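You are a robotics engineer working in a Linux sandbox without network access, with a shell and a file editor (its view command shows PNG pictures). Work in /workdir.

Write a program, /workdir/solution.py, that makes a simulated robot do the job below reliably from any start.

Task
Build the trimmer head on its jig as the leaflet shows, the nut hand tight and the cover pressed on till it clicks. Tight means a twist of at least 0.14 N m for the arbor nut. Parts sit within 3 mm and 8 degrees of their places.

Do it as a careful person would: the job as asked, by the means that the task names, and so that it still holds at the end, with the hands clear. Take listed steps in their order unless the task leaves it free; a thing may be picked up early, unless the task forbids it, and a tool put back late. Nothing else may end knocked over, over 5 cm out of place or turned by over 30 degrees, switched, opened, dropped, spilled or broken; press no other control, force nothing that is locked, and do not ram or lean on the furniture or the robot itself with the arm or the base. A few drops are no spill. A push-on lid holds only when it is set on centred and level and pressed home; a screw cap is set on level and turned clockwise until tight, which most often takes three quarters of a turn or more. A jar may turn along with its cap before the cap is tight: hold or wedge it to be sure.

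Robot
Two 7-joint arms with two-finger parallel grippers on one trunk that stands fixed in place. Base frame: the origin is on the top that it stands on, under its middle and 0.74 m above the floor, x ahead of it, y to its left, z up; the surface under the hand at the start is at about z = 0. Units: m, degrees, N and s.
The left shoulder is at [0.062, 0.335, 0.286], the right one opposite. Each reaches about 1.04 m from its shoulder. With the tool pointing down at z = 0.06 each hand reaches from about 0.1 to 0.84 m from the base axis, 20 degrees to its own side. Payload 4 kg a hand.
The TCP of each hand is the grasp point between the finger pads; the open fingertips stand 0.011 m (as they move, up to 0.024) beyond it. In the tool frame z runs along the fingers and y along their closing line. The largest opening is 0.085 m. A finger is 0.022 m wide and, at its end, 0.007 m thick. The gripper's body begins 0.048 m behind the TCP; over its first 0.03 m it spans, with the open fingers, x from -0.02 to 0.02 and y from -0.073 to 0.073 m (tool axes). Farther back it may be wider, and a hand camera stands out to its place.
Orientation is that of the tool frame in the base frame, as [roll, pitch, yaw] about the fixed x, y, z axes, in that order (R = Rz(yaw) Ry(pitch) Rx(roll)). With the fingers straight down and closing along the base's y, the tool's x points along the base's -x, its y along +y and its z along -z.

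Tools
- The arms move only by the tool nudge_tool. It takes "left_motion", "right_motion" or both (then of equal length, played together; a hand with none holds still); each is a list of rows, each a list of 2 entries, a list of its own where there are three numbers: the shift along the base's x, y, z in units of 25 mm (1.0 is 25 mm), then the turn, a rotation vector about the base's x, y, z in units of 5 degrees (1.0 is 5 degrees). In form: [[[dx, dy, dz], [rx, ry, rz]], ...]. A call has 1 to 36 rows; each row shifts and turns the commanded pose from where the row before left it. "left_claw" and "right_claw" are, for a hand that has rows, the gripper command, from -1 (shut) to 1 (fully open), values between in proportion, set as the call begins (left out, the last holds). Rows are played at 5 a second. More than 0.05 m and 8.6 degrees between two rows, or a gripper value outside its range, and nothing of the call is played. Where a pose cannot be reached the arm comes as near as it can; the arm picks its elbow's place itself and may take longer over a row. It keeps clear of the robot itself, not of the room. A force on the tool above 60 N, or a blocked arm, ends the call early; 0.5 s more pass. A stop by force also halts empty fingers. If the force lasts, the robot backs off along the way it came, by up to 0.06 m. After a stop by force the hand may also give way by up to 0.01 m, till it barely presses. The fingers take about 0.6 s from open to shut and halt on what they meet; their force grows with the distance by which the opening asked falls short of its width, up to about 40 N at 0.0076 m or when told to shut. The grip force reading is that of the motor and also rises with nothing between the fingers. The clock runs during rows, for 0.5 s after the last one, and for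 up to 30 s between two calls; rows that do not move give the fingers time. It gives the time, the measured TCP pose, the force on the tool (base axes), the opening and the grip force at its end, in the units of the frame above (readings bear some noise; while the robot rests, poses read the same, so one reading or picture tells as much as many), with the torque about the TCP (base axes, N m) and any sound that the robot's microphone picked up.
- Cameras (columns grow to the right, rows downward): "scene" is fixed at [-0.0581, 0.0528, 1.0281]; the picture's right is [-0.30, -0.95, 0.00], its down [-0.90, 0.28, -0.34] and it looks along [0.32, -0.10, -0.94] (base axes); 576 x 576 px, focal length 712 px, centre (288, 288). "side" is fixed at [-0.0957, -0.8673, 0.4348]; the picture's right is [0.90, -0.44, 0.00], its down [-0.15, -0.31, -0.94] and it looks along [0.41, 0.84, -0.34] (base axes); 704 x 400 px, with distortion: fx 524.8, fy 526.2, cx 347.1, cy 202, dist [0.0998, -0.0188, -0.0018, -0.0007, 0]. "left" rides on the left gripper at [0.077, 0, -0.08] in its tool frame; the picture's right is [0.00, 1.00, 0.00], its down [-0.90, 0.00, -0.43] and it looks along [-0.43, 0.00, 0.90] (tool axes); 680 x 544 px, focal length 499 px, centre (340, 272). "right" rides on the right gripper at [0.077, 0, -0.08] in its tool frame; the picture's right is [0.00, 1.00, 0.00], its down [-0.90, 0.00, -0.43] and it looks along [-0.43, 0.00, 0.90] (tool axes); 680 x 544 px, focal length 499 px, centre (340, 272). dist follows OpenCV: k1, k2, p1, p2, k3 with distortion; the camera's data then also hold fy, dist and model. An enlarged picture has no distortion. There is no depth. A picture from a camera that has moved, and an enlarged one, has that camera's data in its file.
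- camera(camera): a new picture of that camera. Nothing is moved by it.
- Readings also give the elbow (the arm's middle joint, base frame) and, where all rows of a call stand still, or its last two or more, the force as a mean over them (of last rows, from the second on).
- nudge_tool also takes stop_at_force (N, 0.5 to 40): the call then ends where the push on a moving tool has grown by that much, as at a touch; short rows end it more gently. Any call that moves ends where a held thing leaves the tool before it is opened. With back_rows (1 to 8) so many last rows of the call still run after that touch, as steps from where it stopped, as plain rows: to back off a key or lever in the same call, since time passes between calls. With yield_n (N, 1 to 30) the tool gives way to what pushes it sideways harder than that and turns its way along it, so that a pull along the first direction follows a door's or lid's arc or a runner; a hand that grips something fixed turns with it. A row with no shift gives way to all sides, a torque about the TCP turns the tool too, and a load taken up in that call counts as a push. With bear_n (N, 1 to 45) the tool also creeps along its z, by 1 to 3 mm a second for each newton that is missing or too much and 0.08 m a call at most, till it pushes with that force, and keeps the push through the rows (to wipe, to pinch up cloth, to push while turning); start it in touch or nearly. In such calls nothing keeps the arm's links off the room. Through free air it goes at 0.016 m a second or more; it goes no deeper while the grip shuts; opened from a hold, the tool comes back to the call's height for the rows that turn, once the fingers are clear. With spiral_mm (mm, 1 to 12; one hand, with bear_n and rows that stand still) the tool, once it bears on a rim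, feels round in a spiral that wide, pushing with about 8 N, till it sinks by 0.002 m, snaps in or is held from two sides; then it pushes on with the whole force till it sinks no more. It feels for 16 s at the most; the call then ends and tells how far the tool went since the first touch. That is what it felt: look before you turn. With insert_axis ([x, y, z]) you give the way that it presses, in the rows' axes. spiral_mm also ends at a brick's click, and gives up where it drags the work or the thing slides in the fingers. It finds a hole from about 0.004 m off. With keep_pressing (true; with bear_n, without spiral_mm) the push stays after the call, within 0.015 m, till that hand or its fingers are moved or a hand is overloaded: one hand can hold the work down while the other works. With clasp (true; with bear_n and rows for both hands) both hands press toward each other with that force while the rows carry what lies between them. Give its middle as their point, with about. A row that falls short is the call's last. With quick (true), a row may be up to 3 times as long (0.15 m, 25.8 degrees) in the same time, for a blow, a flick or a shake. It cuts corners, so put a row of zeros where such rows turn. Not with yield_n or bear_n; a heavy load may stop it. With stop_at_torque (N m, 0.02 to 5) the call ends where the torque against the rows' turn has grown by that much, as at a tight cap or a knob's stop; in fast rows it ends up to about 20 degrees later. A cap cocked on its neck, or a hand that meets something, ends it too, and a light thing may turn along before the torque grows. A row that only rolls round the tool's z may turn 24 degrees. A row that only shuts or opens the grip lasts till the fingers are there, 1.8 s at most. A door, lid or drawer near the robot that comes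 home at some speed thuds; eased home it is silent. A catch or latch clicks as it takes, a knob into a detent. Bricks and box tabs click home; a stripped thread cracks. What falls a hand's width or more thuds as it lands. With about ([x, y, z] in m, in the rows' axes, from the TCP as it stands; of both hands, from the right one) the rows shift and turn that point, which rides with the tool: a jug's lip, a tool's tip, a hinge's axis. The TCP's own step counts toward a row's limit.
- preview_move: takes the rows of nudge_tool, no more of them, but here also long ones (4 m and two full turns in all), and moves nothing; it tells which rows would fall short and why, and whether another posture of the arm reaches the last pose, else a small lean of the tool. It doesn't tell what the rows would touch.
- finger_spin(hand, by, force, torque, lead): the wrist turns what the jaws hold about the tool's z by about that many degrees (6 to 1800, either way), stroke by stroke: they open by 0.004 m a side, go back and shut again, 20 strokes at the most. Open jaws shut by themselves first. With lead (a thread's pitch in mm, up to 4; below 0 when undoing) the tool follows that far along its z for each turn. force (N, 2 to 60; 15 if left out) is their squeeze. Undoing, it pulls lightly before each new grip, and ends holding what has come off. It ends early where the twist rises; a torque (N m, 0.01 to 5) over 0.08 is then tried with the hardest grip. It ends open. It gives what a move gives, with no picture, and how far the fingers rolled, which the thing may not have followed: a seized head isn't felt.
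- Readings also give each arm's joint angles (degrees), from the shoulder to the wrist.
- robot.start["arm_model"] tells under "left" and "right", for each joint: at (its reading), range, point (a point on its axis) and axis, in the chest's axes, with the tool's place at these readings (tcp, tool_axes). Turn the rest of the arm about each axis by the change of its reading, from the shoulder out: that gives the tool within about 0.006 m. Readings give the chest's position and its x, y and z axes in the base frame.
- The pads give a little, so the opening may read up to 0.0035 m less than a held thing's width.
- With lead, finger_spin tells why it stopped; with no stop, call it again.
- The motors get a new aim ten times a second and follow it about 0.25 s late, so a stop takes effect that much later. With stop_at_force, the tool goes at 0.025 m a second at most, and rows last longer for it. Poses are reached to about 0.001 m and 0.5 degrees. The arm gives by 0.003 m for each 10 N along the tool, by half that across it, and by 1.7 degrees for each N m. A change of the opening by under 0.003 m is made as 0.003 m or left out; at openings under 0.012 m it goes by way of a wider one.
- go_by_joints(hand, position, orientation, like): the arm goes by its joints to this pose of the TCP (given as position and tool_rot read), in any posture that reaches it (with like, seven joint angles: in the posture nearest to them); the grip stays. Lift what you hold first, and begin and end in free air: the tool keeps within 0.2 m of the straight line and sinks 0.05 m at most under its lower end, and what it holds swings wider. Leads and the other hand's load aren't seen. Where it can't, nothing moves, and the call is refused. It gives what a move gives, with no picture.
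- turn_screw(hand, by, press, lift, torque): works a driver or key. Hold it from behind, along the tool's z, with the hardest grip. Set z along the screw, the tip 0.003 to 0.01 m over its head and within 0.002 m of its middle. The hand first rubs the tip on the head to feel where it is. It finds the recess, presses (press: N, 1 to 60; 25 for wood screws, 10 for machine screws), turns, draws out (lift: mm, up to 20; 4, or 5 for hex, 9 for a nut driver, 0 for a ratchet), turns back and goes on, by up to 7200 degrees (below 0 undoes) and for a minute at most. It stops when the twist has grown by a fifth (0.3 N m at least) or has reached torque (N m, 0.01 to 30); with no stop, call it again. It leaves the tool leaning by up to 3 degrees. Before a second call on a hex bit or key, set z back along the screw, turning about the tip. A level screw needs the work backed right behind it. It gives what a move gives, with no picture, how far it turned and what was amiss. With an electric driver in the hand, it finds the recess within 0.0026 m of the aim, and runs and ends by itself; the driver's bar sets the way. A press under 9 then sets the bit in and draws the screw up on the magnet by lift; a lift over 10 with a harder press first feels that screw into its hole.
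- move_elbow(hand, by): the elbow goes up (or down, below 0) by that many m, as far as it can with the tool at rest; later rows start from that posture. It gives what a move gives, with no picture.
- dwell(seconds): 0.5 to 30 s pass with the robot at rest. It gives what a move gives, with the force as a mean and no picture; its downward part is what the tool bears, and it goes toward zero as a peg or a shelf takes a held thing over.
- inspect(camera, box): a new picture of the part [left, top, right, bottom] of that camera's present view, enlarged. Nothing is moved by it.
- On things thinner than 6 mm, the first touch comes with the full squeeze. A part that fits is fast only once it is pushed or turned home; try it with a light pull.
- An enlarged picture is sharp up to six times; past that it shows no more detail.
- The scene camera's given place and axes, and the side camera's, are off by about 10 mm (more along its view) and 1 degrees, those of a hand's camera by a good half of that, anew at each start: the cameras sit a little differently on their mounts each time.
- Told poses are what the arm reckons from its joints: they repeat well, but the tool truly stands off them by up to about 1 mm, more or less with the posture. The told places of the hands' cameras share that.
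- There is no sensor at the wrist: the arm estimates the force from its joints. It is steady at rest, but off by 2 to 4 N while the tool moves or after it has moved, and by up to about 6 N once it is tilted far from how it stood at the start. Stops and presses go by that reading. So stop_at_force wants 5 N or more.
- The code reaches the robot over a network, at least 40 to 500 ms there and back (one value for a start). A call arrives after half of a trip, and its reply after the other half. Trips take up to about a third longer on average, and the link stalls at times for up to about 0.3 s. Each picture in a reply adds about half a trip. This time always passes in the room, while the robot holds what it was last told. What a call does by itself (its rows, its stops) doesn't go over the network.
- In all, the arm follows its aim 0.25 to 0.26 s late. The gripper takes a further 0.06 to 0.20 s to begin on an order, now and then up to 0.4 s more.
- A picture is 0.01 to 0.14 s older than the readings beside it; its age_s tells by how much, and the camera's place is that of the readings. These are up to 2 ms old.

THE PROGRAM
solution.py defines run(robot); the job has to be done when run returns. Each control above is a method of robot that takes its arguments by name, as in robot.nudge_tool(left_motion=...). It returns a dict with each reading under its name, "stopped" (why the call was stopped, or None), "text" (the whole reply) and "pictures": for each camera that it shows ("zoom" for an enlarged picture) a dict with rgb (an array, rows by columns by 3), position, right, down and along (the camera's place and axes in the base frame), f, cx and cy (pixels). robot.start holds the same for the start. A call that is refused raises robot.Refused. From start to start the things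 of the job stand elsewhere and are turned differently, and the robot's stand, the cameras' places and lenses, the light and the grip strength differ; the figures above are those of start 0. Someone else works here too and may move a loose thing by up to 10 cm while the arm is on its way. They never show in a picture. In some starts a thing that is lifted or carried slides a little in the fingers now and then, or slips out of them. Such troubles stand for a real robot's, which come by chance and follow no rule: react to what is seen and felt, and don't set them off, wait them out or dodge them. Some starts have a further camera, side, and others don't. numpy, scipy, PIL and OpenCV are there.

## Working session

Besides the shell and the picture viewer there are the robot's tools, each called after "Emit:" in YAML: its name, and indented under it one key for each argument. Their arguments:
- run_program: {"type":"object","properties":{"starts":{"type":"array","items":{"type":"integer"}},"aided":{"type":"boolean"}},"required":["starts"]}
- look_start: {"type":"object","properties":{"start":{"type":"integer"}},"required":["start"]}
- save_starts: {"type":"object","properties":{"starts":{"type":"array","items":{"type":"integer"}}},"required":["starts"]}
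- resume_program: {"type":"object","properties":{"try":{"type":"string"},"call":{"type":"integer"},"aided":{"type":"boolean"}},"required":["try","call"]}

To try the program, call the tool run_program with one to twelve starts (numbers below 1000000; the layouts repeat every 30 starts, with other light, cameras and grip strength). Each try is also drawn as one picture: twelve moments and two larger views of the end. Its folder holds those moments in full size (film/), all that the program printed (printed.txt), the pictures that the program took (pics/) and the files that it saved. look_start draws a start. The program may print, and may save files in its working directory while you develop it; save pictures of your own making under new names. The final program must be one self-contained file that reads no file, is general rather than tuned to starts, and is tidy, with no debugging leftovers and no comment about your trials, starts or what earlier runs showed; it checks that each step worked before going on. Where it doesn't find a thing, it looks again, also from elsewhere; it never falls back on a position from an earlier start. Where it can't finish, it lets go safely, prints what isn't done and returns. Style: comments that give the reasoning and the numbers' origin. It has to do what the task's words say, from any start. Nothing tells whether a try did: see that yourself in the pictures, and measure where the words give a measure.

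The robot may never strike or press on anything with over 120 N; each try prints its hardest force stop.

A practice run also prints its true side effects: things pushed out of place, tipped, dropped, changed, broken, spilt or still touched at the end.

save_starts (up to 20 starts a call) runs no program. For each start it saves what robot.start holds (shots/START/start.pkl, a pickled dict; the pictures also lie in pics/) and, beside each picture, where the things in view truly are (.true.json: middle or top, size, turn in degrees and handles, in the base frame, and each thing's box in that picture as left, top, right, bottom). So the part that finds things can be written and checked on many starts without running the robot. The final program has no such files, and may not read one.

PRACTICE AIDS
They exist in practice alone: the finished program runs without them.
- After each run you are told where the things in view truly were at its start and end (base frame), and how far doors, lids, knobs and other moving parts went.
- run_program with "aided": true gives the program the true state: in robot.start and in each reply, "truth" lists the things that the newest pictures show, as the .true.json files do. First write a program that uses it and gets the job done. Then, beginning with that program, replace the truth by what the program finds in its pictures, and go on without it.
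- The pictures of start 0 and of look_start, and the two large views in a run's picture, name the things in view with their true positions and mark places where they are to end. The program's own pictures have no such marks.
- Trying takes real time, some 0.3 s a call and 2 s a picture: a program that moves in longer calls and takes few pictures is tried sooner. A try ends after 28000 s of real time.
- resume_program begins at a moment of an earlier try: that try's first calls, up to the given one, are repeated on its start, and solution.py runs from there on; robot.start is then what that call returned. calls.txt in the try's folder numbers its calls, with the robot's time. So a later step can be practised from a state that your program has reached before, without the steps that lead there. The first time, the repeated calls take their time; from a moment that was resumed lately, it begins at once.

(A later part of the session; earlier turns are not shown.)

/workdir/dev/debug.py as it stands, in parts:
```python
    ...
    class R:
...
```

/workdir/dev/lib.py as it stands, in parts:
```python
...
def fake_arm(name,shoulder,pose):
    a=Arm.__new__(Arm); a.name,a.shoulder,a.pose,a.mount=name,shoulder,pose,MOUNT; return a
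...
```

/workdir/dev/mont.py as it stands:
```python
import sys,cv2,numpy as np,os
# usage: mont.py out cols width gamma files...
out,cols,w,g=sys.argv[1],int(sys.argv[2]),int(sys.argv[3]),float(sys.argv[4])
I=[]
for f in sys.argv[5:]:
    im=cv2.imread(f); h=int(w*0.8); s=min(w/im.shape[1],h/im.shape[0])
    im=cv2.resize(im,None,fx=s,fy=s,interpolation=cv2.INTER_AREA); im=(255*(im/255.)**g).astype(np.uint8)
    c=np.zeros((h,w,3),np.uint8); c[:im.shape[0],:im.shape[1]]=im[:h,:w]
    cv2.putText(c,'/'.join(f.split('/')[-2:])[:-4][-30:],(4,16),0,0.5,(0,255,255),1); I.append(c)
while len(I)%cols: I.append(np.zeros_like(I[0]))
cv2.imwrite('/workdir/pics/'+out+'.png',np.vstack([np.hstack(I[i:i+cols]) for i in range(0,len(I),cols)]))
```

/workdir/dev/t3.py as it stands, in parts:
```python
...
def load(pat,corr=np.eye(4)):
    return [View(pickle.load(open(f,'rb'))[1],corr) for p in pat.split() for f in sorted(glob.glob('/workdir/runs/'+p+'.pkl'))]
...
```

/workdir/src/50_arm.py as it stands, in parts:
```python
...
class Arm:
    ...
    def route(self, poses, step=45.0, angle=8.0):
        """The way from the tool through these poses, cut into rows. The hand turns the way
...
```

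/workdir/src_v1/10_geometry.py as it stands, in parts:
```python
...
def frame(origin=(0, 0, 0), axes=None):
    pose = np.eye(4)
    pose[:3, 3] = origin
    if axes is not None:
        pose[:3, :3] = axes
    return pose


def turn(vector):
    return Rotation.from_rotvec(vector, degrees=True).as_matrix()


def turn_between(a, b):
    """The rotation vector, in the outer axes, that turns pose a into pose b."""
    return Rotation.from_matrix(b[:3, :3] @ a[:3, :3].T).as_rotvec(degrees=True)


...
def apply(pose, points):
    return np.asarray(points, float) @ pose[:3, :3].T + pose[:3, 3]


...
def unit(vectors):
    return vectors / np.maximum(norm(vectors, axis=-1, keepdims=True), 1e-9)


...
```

```bash
cd /workdir && cat > /tmp/t.py <<'E'
exec(open('dev/lib.py').read())
data,m,sh=pickle.load(open('runs/034_start2/ik.pkl','rb'))
P=1000*np.array(m['point'])+[0,0,sh[2]]; A=np.array(m['axis']); q0=np.array(m['at']); print(A,m['tcp'],m['tool_axes'])
T0=frame(1000*np.array(m['tcp'])+[0,0,sh[2]],np.array(m['tool_axes']).T)
def fk(q):
    T=np.eye(4); ps=[];ax=[]
    for p,a,d in zip(P,A,q-q0):
        ps.append(apply(T,p)); ax.append(T[:3,:3]@a); R=turn(unit(a)*d); T=T@frame(p-R@p,R)
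    return T@T0,np.array(ps),np.array(ax)
def jac(q):
    T,ps,ax=fk(q); return T,np.vstack([np.radians(np.cross(ax,T[:3,3]-ps)).T,ax.T]),ps
def follow(q,way,W=np.ones(7)):
    for a,b in zip(way,way[1:]):
        T,J,_=jac(q); e=np.r_[(b-a)[:3,3],turn_between(a,b)]
        q=q+W*(np.linalg.pinv(J*W)@e)
    return q
arm=fake_arm('right',sh,None)
if __name__=='__main__':
  for (t0,p0,j0,e0),(t1,p1,j1,e1) in list(zip(data,data[1:]))[:60]:
    if t1=='elbow': print('elbow',j0.round(),j1.round()); continue
    arm.pose=p0; q=follow(j0,arm.route([p1],3,1))
    print(t1,j1.round().astype(int),'err',(q-j1).round().astype(int),(fk(q)[1][3]-e1).round(),'fk',norm(fk(j1)[0][:3,3]-p1[:3,3]).round())
E
python3 /tmp/t.py | sed -E 's/ +/ /g'
```

```text
[[ 0. 0. 1. ]
 [ 0.04 1. 0. ]
 [-0.33 0.01 -0.94]
 [-0.57 0.79 0.21]
 [-0.77 -0.61 0.19]
 [-0.62 0.79 0. ]
 [-0. -0. 1. ]] [0.4355, -0.1458, 0.0286] [[-1.0, -0.0008, -0.0001], [-0.0008, 1.0, 0.0017], [0.0001, 0.0017, -1.0]]
step [ 15 25 -33 74 13 86 121] err [-2 1 -3 0 2 0 -1] [ 6. -5. -2.] fk 0.0
step [ 22 28 -32 66 14 89 111] err [0 0 0 0 0 0 0] [ 0. 0. -0.] fk 0.0
move [ 35 18 -4 76 1 87 -22] err [0 0 1 0 0 0 0] [-1. 1. 0.] fk 0.0
move [ 48 1 -2 96 0 83 -112] err [0 0 1 0 0 0 0] [ 0. 0. -0.] fk 1.0
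step [ 40 2 4 96 -6 84 -87] err [0 0 0 0 0 0 0] [-1. -0. 0.] fk 0.0
step [ 32 6 10 94 -12 88 -64] err [0 0 0 0 0 0 0] [-1. -0. 0.] fk 0.0
step [ 20 12 9 89 -16 93 -44] err [ 3 0 4 0 -1 0 1] [-1. 5. -0.] fk 0.0
move [ 26 -5 7 99 1 86 -98] err [0 0 0 0 0 0 0] [-1. -0. 0.] fk 1.0
move [25 -3 14 96 1 87 -5] err [2 0 2 0 0 0 0] [ 0. -0. 0.] fk 0.0
step [26 0 13 94 0 86 7] err [0 0 0 0 0 0 0] [-1. 0. -1.] fk 0.0
step [27 2 11 92 0 86 20] err [0 0 0 0 0 0 0] [1. 0. 0.] fk 0.0
step [28 5 10 88 -1 86 33] err [0 0 0 0 0 0 0] [ 0. 1. -0.] fk 0.0
step [28 8 7 86 -1 86 46] err [0 0 0 0 0 0 0] [-0. 0. 1.] fk 0.0
step [31 11 9 82 -2 87 60] err [-3 0 -3 0 1 0 -1] [ 1. -4. -0.] fk 1.0
step [30 14 6 79 -1 88 72] err [0 0 0 0 0 0 0] [-0. 0. -0.] fk 1.0
step [30 17 3 75 -1 88 85] err [0 0 0 0 0 0 0] [-0. 1. 0.] fk 1.0
step [29 20 0 70 0 89 98] err [0 0 0 0 0 0 0] [-1. 1. -0.] fk 0.0
step [ 28 24 -4 66 2 91 111] err [0 0 0 0 0 0 0] [ 0. 1. -0.] fk 0.0
step [ 28 25 -6 63 2 92 117] err [0 0 0 0 0 0 0] [-0. 0. 0.] fk 1.0
elbow [ 28. 25. -6. 63. 2. 92. 117.] [ 28. 26. -6. 63. 2. 92. 117.]
move [ 10 38 -1 48 -19 101 109] err [-1 0 -2 0 1 0 0] [-0. -3. -0.] fk 1.0
move [ 61 36 65 64 -17 111 -128] err [0 0 0 0 0 0 0] [ 1. -0. -1.] fk 1.0
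step [ 60 36 61 63 -16 110 -117] err [0 0 0 0 0 0 0] [ 0. 0. -0.] fk 0.0
step [ 59 34 56 63 -13 108 -105] err [0 0 0 0 0 0 0] [-1. 1. -0.] fk 0.0
step [ 58 34 52 62 -11 107 -93] err [0 0 0 0 0 0 0] [ 0. 0. -0.] fk 1.0
step [ 57 33 48 62 -9 105 -81] err [0 0 0 0 0 0 0] [ 0. 1. -1.] fk 1.0
step [ 56 32 44 62 -7 104 -69] err [0 0 0 0 0 0 0] [ 0. 0. -0.] fk 0.0
step [ 54 32 40 61 -5 104 -56] err [0 0 0 0 0 0 0] [-1. -0. -0.] fk 0.0
step [ 54 32 38 61 -4 103 -43] err [-1 0 -2 0 1 0 -1] [ 2. -3. 1.] fk 0.0
step [ 53 32 34 60 -2 101 -31] err [0 0 0 0 0 0 0] [ 0. 0. -0.] fk 1.0
step [ 52 32 30 60 0 101 -18] err [0 0 0 0 0 0 0] [ 0. 1. -0.] fk 1.0
step [ 50 32 26 59 2 100 -6] err [0 0 0 0 0 0 0] [-1. 1. -0.] fk 0.0
step [ 49 32 23 59 4 100 7] err [0 0 0 0 0 0 0] [-1. 0. -0.] fk 0.0
step [48 32 19 59 7 98 20] err [0 0 0 0 0 0 0] [-0. 0. -0.] fk 1.0
step [47 32 16 58 9 98 32] err [0 0 0 0 0 0 0] [-0. 0. -0.] fk 1.0
step [47 32 15 58 10 97 46] err [-1 0 -2 0 1 0 -1] [ 2. -4. 1.] fk 0.0
step [46 33 11 57 12 97 59] err [0 0 0 0 0 0 0] [-1. 1. 0.] fk 0.0
step [45 33 8 57 14 97 71] err [0 0 0 0 0 0 0] [0. 0. 0.] fk 1.0
move [ 38 -13 7 108 21 82 96] err [ 2 0 1 0 0 0 -1] [ 1. -3. 0.] fk 0.0
move [34 21 18 78 6 98 36] err [-1 0 -2 0 0 0 -1] [ 2. -2. 0.] fk 1.0
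step [38 22 19 76 4 94 23] err [0 0 0 0 0 0 0] [0. 0. 0.] fk 1.0
step [42 22 20 74 2 91 10] err [0 0 0 0 0 0 0] [-0. 0. 0.] fk 1.0
step [45 23 21 72 2 86 -2] err [0 0 0 0 0 0 0] [-0. 0. 1.] fk 0.0
step [ 49 25 23 71 1 82 -15] err [0 0 0 0 0 0 0] [0. 1. 1.] fk 0.0
step [ 53 26 26 70 0 76 -27] err [-1 0 -1 0 1 0 -1] [ 2. -2. 0.] fk 0.0
step [ 57 28 28 68 0 71 -39] err [0 0 0 0 0 0 0] [-0. 1. -0.] fk 0.0
move [ 25 27 7 62 -16 75 40] err [ 1 0 1 0 -1 0 1] [-1. 1. 1.] fk 1.0
elbow [ 25. 27. 7. 62. -16. 75. 40.] [ 25. 27. 7. 62. -16. 75. 40.]
move [37 10 -6 88 1 82 76] err [0 0 0 0 0 0 0] [-1. -1. 0.] fk 1.0
step [36 10 -3 88 0 83 65] err [0 0 0 0 0 0 0] [1. 1. 0.] fk 0.0
step [34 10 0 87 0 83 54] err [0 0 0 0 0 0 0] [-1. -0. -0.] fk 0.0
step [33 11 2 86 -1 83 42] err [0 0 0 0 0 0 0] [-1. 0. -1.] fk 0.0
step [32 12 5 85 -1 84 31] err [0 0 0 0 0 0 0] [ 0. 1. -0.] fk 0.0
step [30 13 8 83 -2 84 20] err [0 0 0 0 0 0 0] [-0. -0. 0.] fk 0.0
step [31 15 14 81 -4 85 9] err [-2 0 -3 0 1 0 -1] [ 1. -3. -0.] fk 0.0
step [30 16 17 80 -5 85 -2] err [0 0 0 0 0 0 0] [-0. 1. 0.] fk 0.0
step [ 29 18 20 77 -6 86 -14] err [0 0 0 0 0 0 0] [-1. 0. 1.] fk 1.0
step [ 28 20 23 75 -8 87 -25] err [0 0 0 0 0 0 0] [-0. 0. 0.] fk 0.0
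step [ 27 22 26 72 -10 88 -37] err [0 0 0 0 0 0 0] [ 1. 1. -0.] fk 1.0
step [ 26 24 30 69 -12 89 -49] err [0 0 0 0 0 0 0] [ 0. 1. -0.] fk 1.0
```

```bash
cd /workdir && f() { sed -E "s/\{.*\}//; s/ F \[[^]]*\]//; s/hand would fall short: row [0-9, ]*//; s/\(1 is at the shoulder\)//" | cut -c1-150; }; sed -n '300,324p' runs/033_start7/log.txt | grep -E "^. l|no way l" | tail -9 | f; echo; sed -n '205,229p' runs/033_start12/log.txt | grep -E "^. r|no way r" | tail -8| f; echo; sed -n '500,542p' runs/032_start18/log.txt | grep -E "^. r|no way r" | tail -5| f;  grep -A6 "examine spring" runs/033_start19/log.txt | grep -E "examine|verify" | sed -n '2,3p;5,8p'; ls runs/033_start19/d0[3-4]*{spring,verify}* | xargs -n1 basename | tr '\n' ' '
```

```text
. l 792.1 travel/move [433. 486.6 119.4] h30 t20 w85.3 J[-10 40 23 91 -15 72 8]
. l 799.9 travel/move [298.4 318.8 505.6] h-0 t0 w85.3 J[ 12 -8 7 77 1 111 -4]
no way l 4 [-149. -260. 119.] h-30 t20 left (row 19: the arm would meet the robot's body; short by 0.03 m and 1.0 degrees; another posture of the arm 
no way l 2 [-149. -260. 119.] h-30 t20 left (row 18: the arm would meet the robot's body; short by 0.028 m and 1.0 degrees; another posture of the arm
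no way l 4 [-149. -260. 119.] h-30 t20 left (row 18: the arm would meet the robot's body; short by 0.03 m and 1.0 degrees; another posture of the arm 
no way l 2 [-149. -260. 119.] h-30 t20 left (row 18: the arm would meet the robot's body; short by 0.027 m and 1.0 degrees; another posture of the arm
. l 814.2 travel/move [ -93.6 -246.7 118.7] h-120 t20 w85.3 J[ 85 42 -28 92 23 32 -1]
. l 818.7 travel/move [-147.9 -259.8 119.1] h150 t20 w85.3 J[ 99 61 -49 62 61 82 63]
. l 826.9 travel/move [-115.7 -239.5 117.9] h90 t20 w85.3 J[ 78 55 -62 92 74 58 107]

. r 582.6 travel/move [296.3 219.7 83. ] h90 t20 w85.1 J[70 68 -2 35 8 96 19]
. r 585.8 travel/move [271.1 205.6 83. ] h150 t20 w85.1 J[74 53 -9 69 28 68 57]
no way r 3 [ 503. -318. 441.] h0 t0 right (row 2: the arm would meet the other arm; short by 0.023 m and 0.0 degrees; another posture of the arm reach
no way r 3 [ 503. -318. 441.] h0 t0 right (row 2: the arm would meet the other arm; short by 0.045 m and 0.0 degrees; another posture of the arm reach
no way r 3 [ 503. -318. 441.] h0 t0 right (row 1: the arm would meet the other arm; short by 0.005 m and 0.0 degrees; another posture of the arm reach
no way r 3 [ 503. -318. 441.] h0 t0 right (row 2: the arm would meet the other arm; short by 0.032 m and 0.0 degrees; another posture of the arm reach
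no way r 4 [ 503. -318. 441.] h0 t0 right (row 2: the arm would meet the other arm; short by 0.01 m and 0.0 degrees; another posture of the arm reache
no way r 4 [ 503. -318. 441.] h0 t0 right (row 2: the arm would meet the other arm; short by 0.045 m and 0.0 degrees; another posture of the arm reach

. r 1629.3 travel/move [323.3 213. 118.1] h-30 t20 w85.3 J[ 53 51 -1 67 -22 66 -75]
. r 1637.6 travel/move [ 500.6 -319.2 440.8] h-0 t0 w85.3 J[ 6 18 8 60 -2 102 1]
. r 1656.7 travel/move [ 304.2 -295.8 113.5] h150 t20 w85.3 J[-17 25 -18 124 -3 50 152]
. r 1661.0 travel/move [ 304.6 -258.6 111.4] h30 t20 w85.3 J[ 33 26 17 121 -4 54 16]
. r 1670.5 travel/move [-69.1 107.3 114.8] h60 t20 w85.3 J[ 96 43 -4 85 -11 69 -33]
examine spring [568.2 24.5 56. ] -> [563.6 41.6 54.7] tilt 80 5s 0.68 #33 #34
verify 0.68 #35
examine spring [566.1 26.6 56. ] -> [574.2 38.5 43.9] tilt 90 4s 0.64 #42 #43
verify 0.38 #44
verify 0.21 #45
examine spring [588.4 112.9 6.1] -> [580.3 103.6 4.7] tilt 91 5s 0.25 #49 #50
d030_examine_spring.jpg d033_examine_spring.jpg d034_examine_spring.jpg d035_verify.jpg d038_examine_spring.jpg d039_examine_spring.jpg d042_examine_spring.jpg d043_examine_spring.jpg d044_verify.jpg d045_verify.jpg d046_verify.jpg d049_examine_spring.jpg 
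```

```bash
cd /workdir && python3 dev/mont.py a 4 400 1 runs/033_start19/d03[34567]* runs/033_start19/d04[234]* $(ls runs/033_start12/d0*{examine_spring,verify}* | sort | sed -n '11,14p')
```

```text
(no output)
```

View /workdir/pics/a.png

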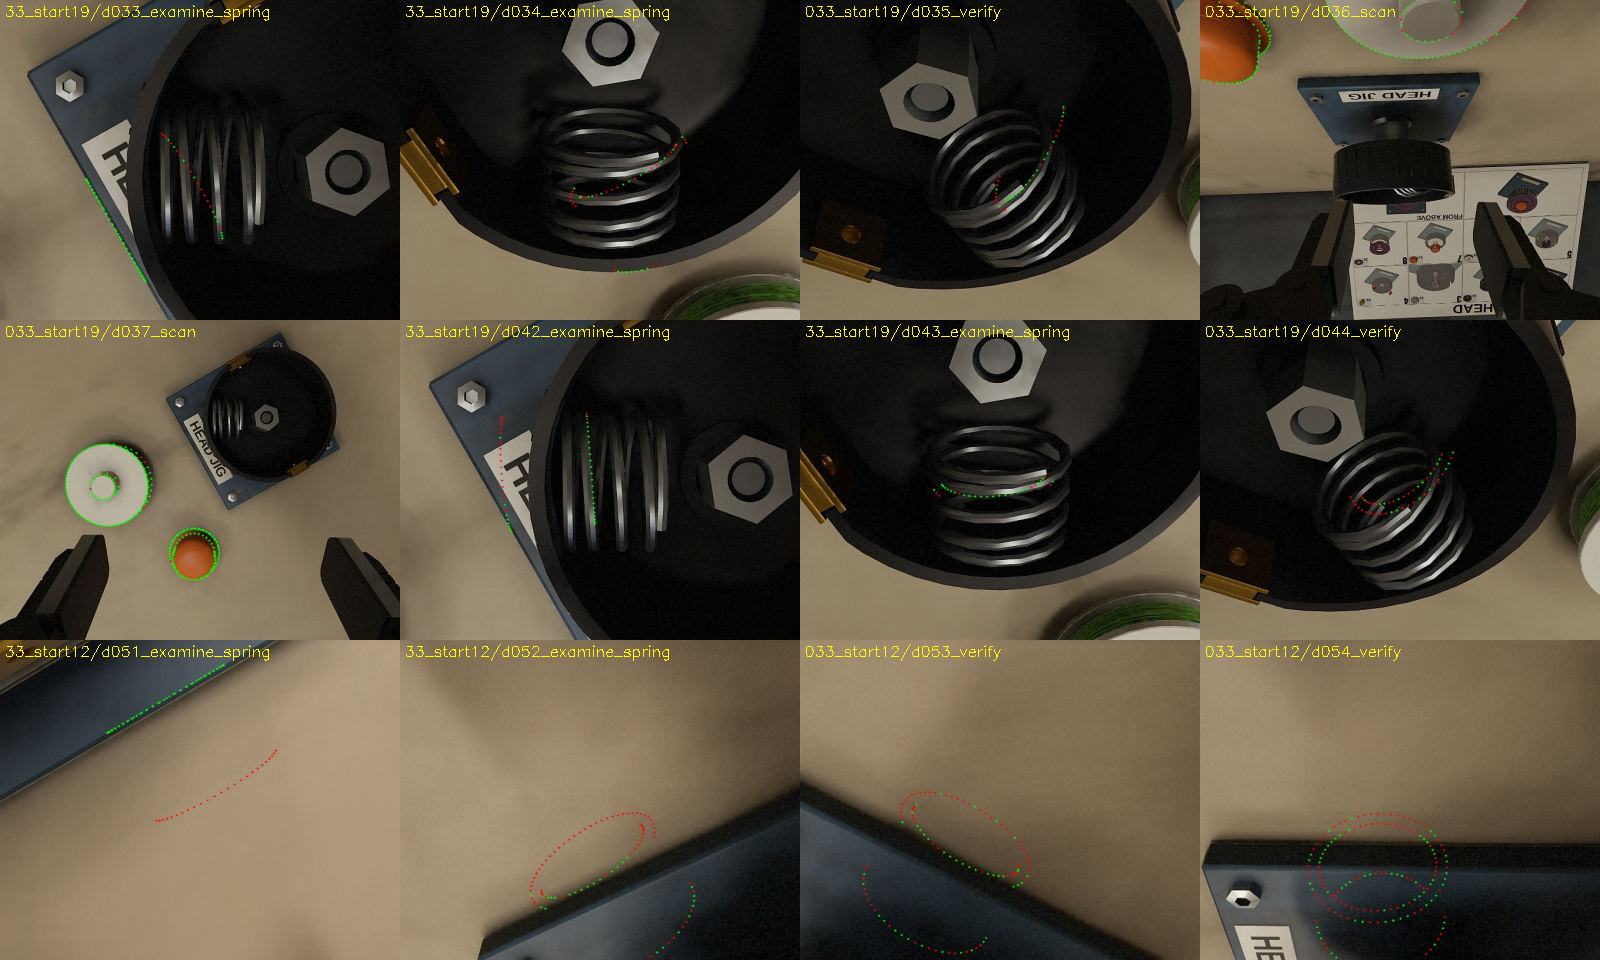

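```bash
cd /workdir && ls && wc -l src/*.py dev/*.py && cat build.sh drop.sh && cat src/00_head.py src/10_geometry.py src/50_arm.py
```

```text
__pycache__
build.sh
dev
drop.sh
pics
runs
shots
solution.py
src
src_v1
start0
truth30.json
    23 src/00_head.py
    77 src/10_geometry.py
   235 src/20_shapes.py
   192 src/30_vision.py
   224 src/35_parts.py
   309 src/40_find.py
   169 src/50_arm.py
   211 src/60_plan.py
   505 src/70_job.py
   157 dev/arm_old.py
    37 dev/b3.py
    34 dev/base0.py
    47 dev/base1.py
    53 dev/bundle.py
    23 dev/bundle2.py
    95 dev/debug.py
    18 dev/drop.py
    19 dev/e1.py
    27 dev/e2.py
    27 dev/e3.py
    28 dev/e4.py
    26 dev/e5.py
    19 dev/e6.py
    23 dev/e7.py
     9 dev/ed.py
    38 dev/lib.py
    11 dev/loads.py
     6 dev/log.py
    10 dev/m1.py
    13 dev/m2.py
    14 dev/m3.py
    18 dev/m4.py
    17 dev/m5.py
    21 dev/m6.py
    26 dev/m7.py
    79 dev/mech.py
    11 dev/mont.py
    81 dev/shapes_fit.py
    25 dev/sm.py
    13 dev/sw.py
    15 dev/t1.py
    34 dev/t10.py
    23 dev/t11.py
     3 dev/t12.py
     9 dev/t13.py
    14 dev/t2.py
    38 dev/t3.py
    40 dev/t4.py
    21 dev/t5.py
    17 dev/t6.py
    10 dev/t7.py
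    16 dev/t8.py
     2 dev/t9.py
    29 dev/tri.py
  3241 total
#!/bin/sh
cd /workdir; if [ "$1" = final ]; then cat src/*.py > solution.py; else cat src/*.py dev/debug.py $1 > solution.py; fi; python3 -m py_compile solution.py
#!/bin/sh
cd /workdir; sed "s/DROPKINDS/'$*'.split()/" dev/drop.py > /tmp/drop.py; ./build.sh /tmp/drop.py
"""Build the trimmer head on its jig: housing, nut, two eyelets, spring, spool, knob, cover.

The scene camera finds the jig and the parts by colour and outline. Each hand camera is
then calibrated on the jig and measures each part three times: where it lies, how it sits
in the fingers, and how it sits in the head. Parts are lowered by touch, searched in where
they catch, and pressed home. A part that can't be gripped the way it is fitted (too far,
hemmed in, fallen over) is first stood upright on a free spot.
"""

import copy
import itertools
from contextlib import suppress
from dataclasses import dataclass, field, replace
from functools import cached_property, partial
from typing import Callable, Sequence

import cv2
import numpy as np
from numpy.linalg import inv, norm
from scipy.optimize import least_squares
from scipy.spatial.transform import Rotation


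# ---------------------------------------------------------------------------
# Geometry. Lengths are in mm and angles in degrees throughout; a pose is a
# 4 x 4 matrix.
# ---------------------------------------------------------------------------

def frame(origin=(0, 0, 0), axes=None):
    pose = np.eye(4)
    pose[:3, 3] = origin
    if axes is not None:
        pose[:3, :3] = axes
    return pose


def turn(vector):
    return Rotation.from_rotvec(vector, degrees=True).as_matrix()


def turn_between(a, b):
    """The rotation vector, in the outer axes, that turns pose a into pose b."""
    return Rotation.from_matrix(b[:3, :3] @ a[:3, :3].T).as_rotvec(degrees=True)


def upright(x, y, z=0.0, yaw=0.0):
    return frame((x, y, z), turn([0, 0, yaw]))


def apply(pose, points):
    return np.asarray(points, float) @ pose[:3, :3].T + pose[:3, 3]


def shifted(pose, by):
    return frame(pose[:3, 3] + by, pose[:3, :3])


def raised(pose, by):
    return shifted(pose, [0, 0, by])


def varied(pose, change, pivot=(0, 0, 0)):
    """The pose shifted by change[:3] and turned by change[3:] about its own point pivot."""
    axes = turn(change[3:]) @ pose[:3, :3]
    return frame(apply(pose, pivot) + change[:3] - axes @ np.asarray(pivot, float), axes)


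def yaw_of(pose):
    return np.degrees(np.arctan2(pose[1, 0], pose[0, 0]))


def tilt_of(pose):
    return np.degrees(np.arccos(np.clip(pose[2, 2], -1, 1)))


def bearing(vector):
    return np.degrees(np.arctan2(vector[1], vector[0]))


def toward(angle):
    return np.array([np.cos(np.radians(angle)), np.sin(np.radians(angle)), 0.0])


def wrap(angle, period=360.0):
    return (angle + period / 2) % period - period / 2


def beyond(value, low, high):
    return np.maximum(np.maximum(low - value, value - high), 0)


def unit(vectors):
    return vectors / np.maximum(norm(vectors, axis=-1, keepdims=True), 1e-9)


def apart(a, b):
    """Distance of two poses as seen from above."""
    return norm(a[:2, 3] - b[:2, 3])


# ---------------------------------------------------------------------------
# One arm with its gripper and camera.
# ---------------------------------------------------------------------------

OPEN = 85.0
WRIST = 309.5                       # from the TCP back to the wrist joint (arm_model)
UPPER_ARM, FOREARM = 421.0, 314.0   # arm_model
DOWN = np.diag([1.0, -1.0, -1.0])


class Setback(Exception):
    """A step didn't work; the text says what was seen or felt."""


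def tool_pose(point, heading, lean=0.0):
    """Fingers down, the camera on the side of heading; lean tips the fingers toward it."""
    return frame(point, turn([0, 0, heading]) @ turn([0, -lean, 0]) @ DOWN)


def backed(pose, by):
    return shifted(pose, -by * pose[:3, 2])


def swing_and_heading(pose):
    """A tool pose as a heading and then a swing (rotation vector) off the vertical."""
    swing = unit(np.cross([0, 0, -1.0], pose[:3, 2])) * (180 - tilt_of(pose))
    return swing, bearing(turn(-swing) @ pose[:3, 0])


class Arm:
    def __init__(self, robot, name):
        self.robot, self.name = robot, name
        start = robot.start
        self.shoulder = 1000 * (np.array(start["chest position"])
                                + start["arm_model"][name]["point"][1])
        self.heard = ""                 # sounds since this was last emptied
        self.take(start)
        self.mount = inv(self.pose) @ View(start["pictures"][name]).told
        self.correction = np.eye(4)

    def take(self, reply):
        def reading(key):
            return np.array(reply[f"{self.name}_{key}"], float)

        self.reply = reply
        self.pose = frame(1000 * reading("position"),
                          Rotation.from_euler("xyz", reading("tool_rot"), True).as_matrix())
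        self.opening = 1000 * reading("grip_width")
        self.force = reading("contact_force")
        self.heard += str(reply.get("heard") or "")

    def strain(self, pose):
        """How awkward a tool pose is: 0 if easy, 10 to 30 near a limit, inf if out of reach."""
        wrist = pose[:3, 3] - WRIST * pose[:3, 2]
        span, twist = norm(wrist - self.shoulder), abs(self.twist(pose))
        if not 252 < span < 724 or twist > 160:     # the elbow bends by 2 to 145 degrees
            return np.inf
        along = (wrist - self.shoulder) / span
        foot = (span ** 2 + UPPER_ARM ** 2 - FOREARM ** 2) / (2 * span)
        elbow = (self.shoulder + foot * along
                 + np.sqrt(UPPER_ARM ** 2 - foot ** 2) * unit([0, 0, 1] - along[2] * along))
        if unit(wrist - elbow) @ pose[:3, 2] < np.cos(np.radians(112)):     # the wrist: by 117
            return np.inf
        from_other_arm = norm((wrist - self.shoulder * [1, -1, 1])[:2])
        return (beyond(span, 340, 670) / 4 + beyond(from_other_arm, 240, np.inf) / 4
                + beyond(twist, 0, 100) / 6 + twist / 100)

    def outward(self, pose):
        """The heading at which the last joint is near the middle of its range."""
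        return bearing(pose[:3, 3] - WRIST * pose[:3, 2] - self.shoulder)

    def twist(self, pose):
        return wrap(swing_and_heading(pose)[1] - self.outward(pose))

    def route(self, poses, step=45.0, angle=8.0):
        """The way from the tool through these poses, cut into rows. The hand turns the way
        round that keeps the last joint off its ends."""
        way = [self.pose]
        for goal in poses:
            start = way[-1]
            (swing0, heading0), (swing1, _) = swing_and_heading(start), swing_and_heading(goal)
            spin = (self.twist(goal) - self.twist(start)
                    + wrap(self.outward(goal) - self.outward(start)))
            shift = goal[:3, 3] - start[:3, 3]
            count = 1 + int(max(norm(shift) / step, (abs(spin) + norm(swing1 - swing0)) / angle))
            for share in np.arange(1, count + 1) / count:
                axes = (turn(swing0 + share * (swing1 - swing0))
                        @ turn([0, 0, heading0 + share * spin]) @ DOWN)
                way.append(frame(start[:3, 3] + share * shift, axes))
        return way

    def rows(self, way):
        return {f"{self.name}_motion": [[((b[:3, 3] - a[:3, 3]) / 25).tolist(),
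                                         (turn_between(a, b) / 5).tolist()]
                                        for a, b in zip(way, way[1:])]}

    def can_follow(self, poses):
        step = 60.0
        while len(way := self.route(poses, step, step / 3)) > 37:
            step *= 1.3
        try:
            return "fall short" not in self.robot.preview_move(**self.rows(way))["text"]
        except self.robot.Refused:
            return False

    def play(self, way, **options):
        """Play a way, 36 rows a call. True if it was neither stopped nor out of reach."""
        for first in range(0, len(way) - 1, 36):
            leg = way[first:first + 37]
            self.take(self.robot.nudge_tool(**self.rows(leg), **options))
            if "left the tool" in (self.reply["stopped"] or ""):
                raise Setback(f"the part has slipped from the {self.name} hand")
            if self.reply["stopped"] or "out of reach" in self.reply["text"]:
                return False
        return True

    def move(self, *poses, step=45.0, **options):
        if not self.play(self.route(poses, step), **options):
            why = self.reply["stopped"] or "out of reach"
            if "blocked" in why:    # the higher the elbow, the less it stands out sideways
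                self.take(self.robot.move_elbow(hand=self.name, by=0.2))
            raise Setback(f"the {self.name} arm didn't get there: {why}")

    def settle(self, pose, within):
        """Aims are taken in whole millimetres, so go again where the first comes out badly."""
        for _ in range(3):
            if (np.abs(pose[:3, 3] - self.pose[:3, 3]).max() > within
                    or norm(turn_between(pose, self.pose)) > 0.7):
                self.move(pose, step=10)

    def feel(self, pose, force, step):
        """Go toward a pose in short rows; True if something stopped the tool on the way."""
        return not self.play(self.route([pose], step), stop_at_force=force)

    def stay(self, rows, **options):
        return self.play([self.pose] * (rows + 1), **options)

    def unwind(self):
        """Leave a posture with a rolling joint turned about, in which it soon meets its end.
        With the upper arm upright, that takes no sweep of the elbow or the hand."""
        if np.abs(self.reply[f"{self.name}_joint angles"][::2]).max() > 70:
            here = self.pose
            self.move(tool_pose(self.shoulder + [FOREARM, 0, UPPER_ARM - WRIST], 0))
            with suppress(self.robot.Refused):
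                self.take(self.robot.go_by_joints(
                    hand=self.name, position=self.reply[f"{self.name}_position"],
                    orientation=self.reply[f"{self.name}_tool_rot"], like=[0, 0, 0, 90, 0, 90, 0]))
            self.move(here)

    def claw(self, opening):
        return {f"{self.name}_claw": float(np.clip(2 * opening / OPEN - 1, -1, 1))}

    def set_jaws(self, opening):
        self.stay(4, **self.claw(opening))      # up to 0.6 s to begin and 0.6 s to travel

    def view_of(self, picture):
        view = View(picture, self.correction, partial(self.robot.inspect, camera=self.name))
        view.pose = self.pose @ self.mount @ self.correction
        view.screens = [(fingers_shape(self.opening), self.pose)]
        return view

    def look(self):
        return self.view_of(self.robot.camera(camera=self.name)["pictures"][self.name])

    def look_at(self, point, half):
        """An enlargement of +-half mm around a point. To aim it takes the lens's data only."""
        return self.view_of(self.robot.start["pictures"][self.name]).closer(point, half)
```

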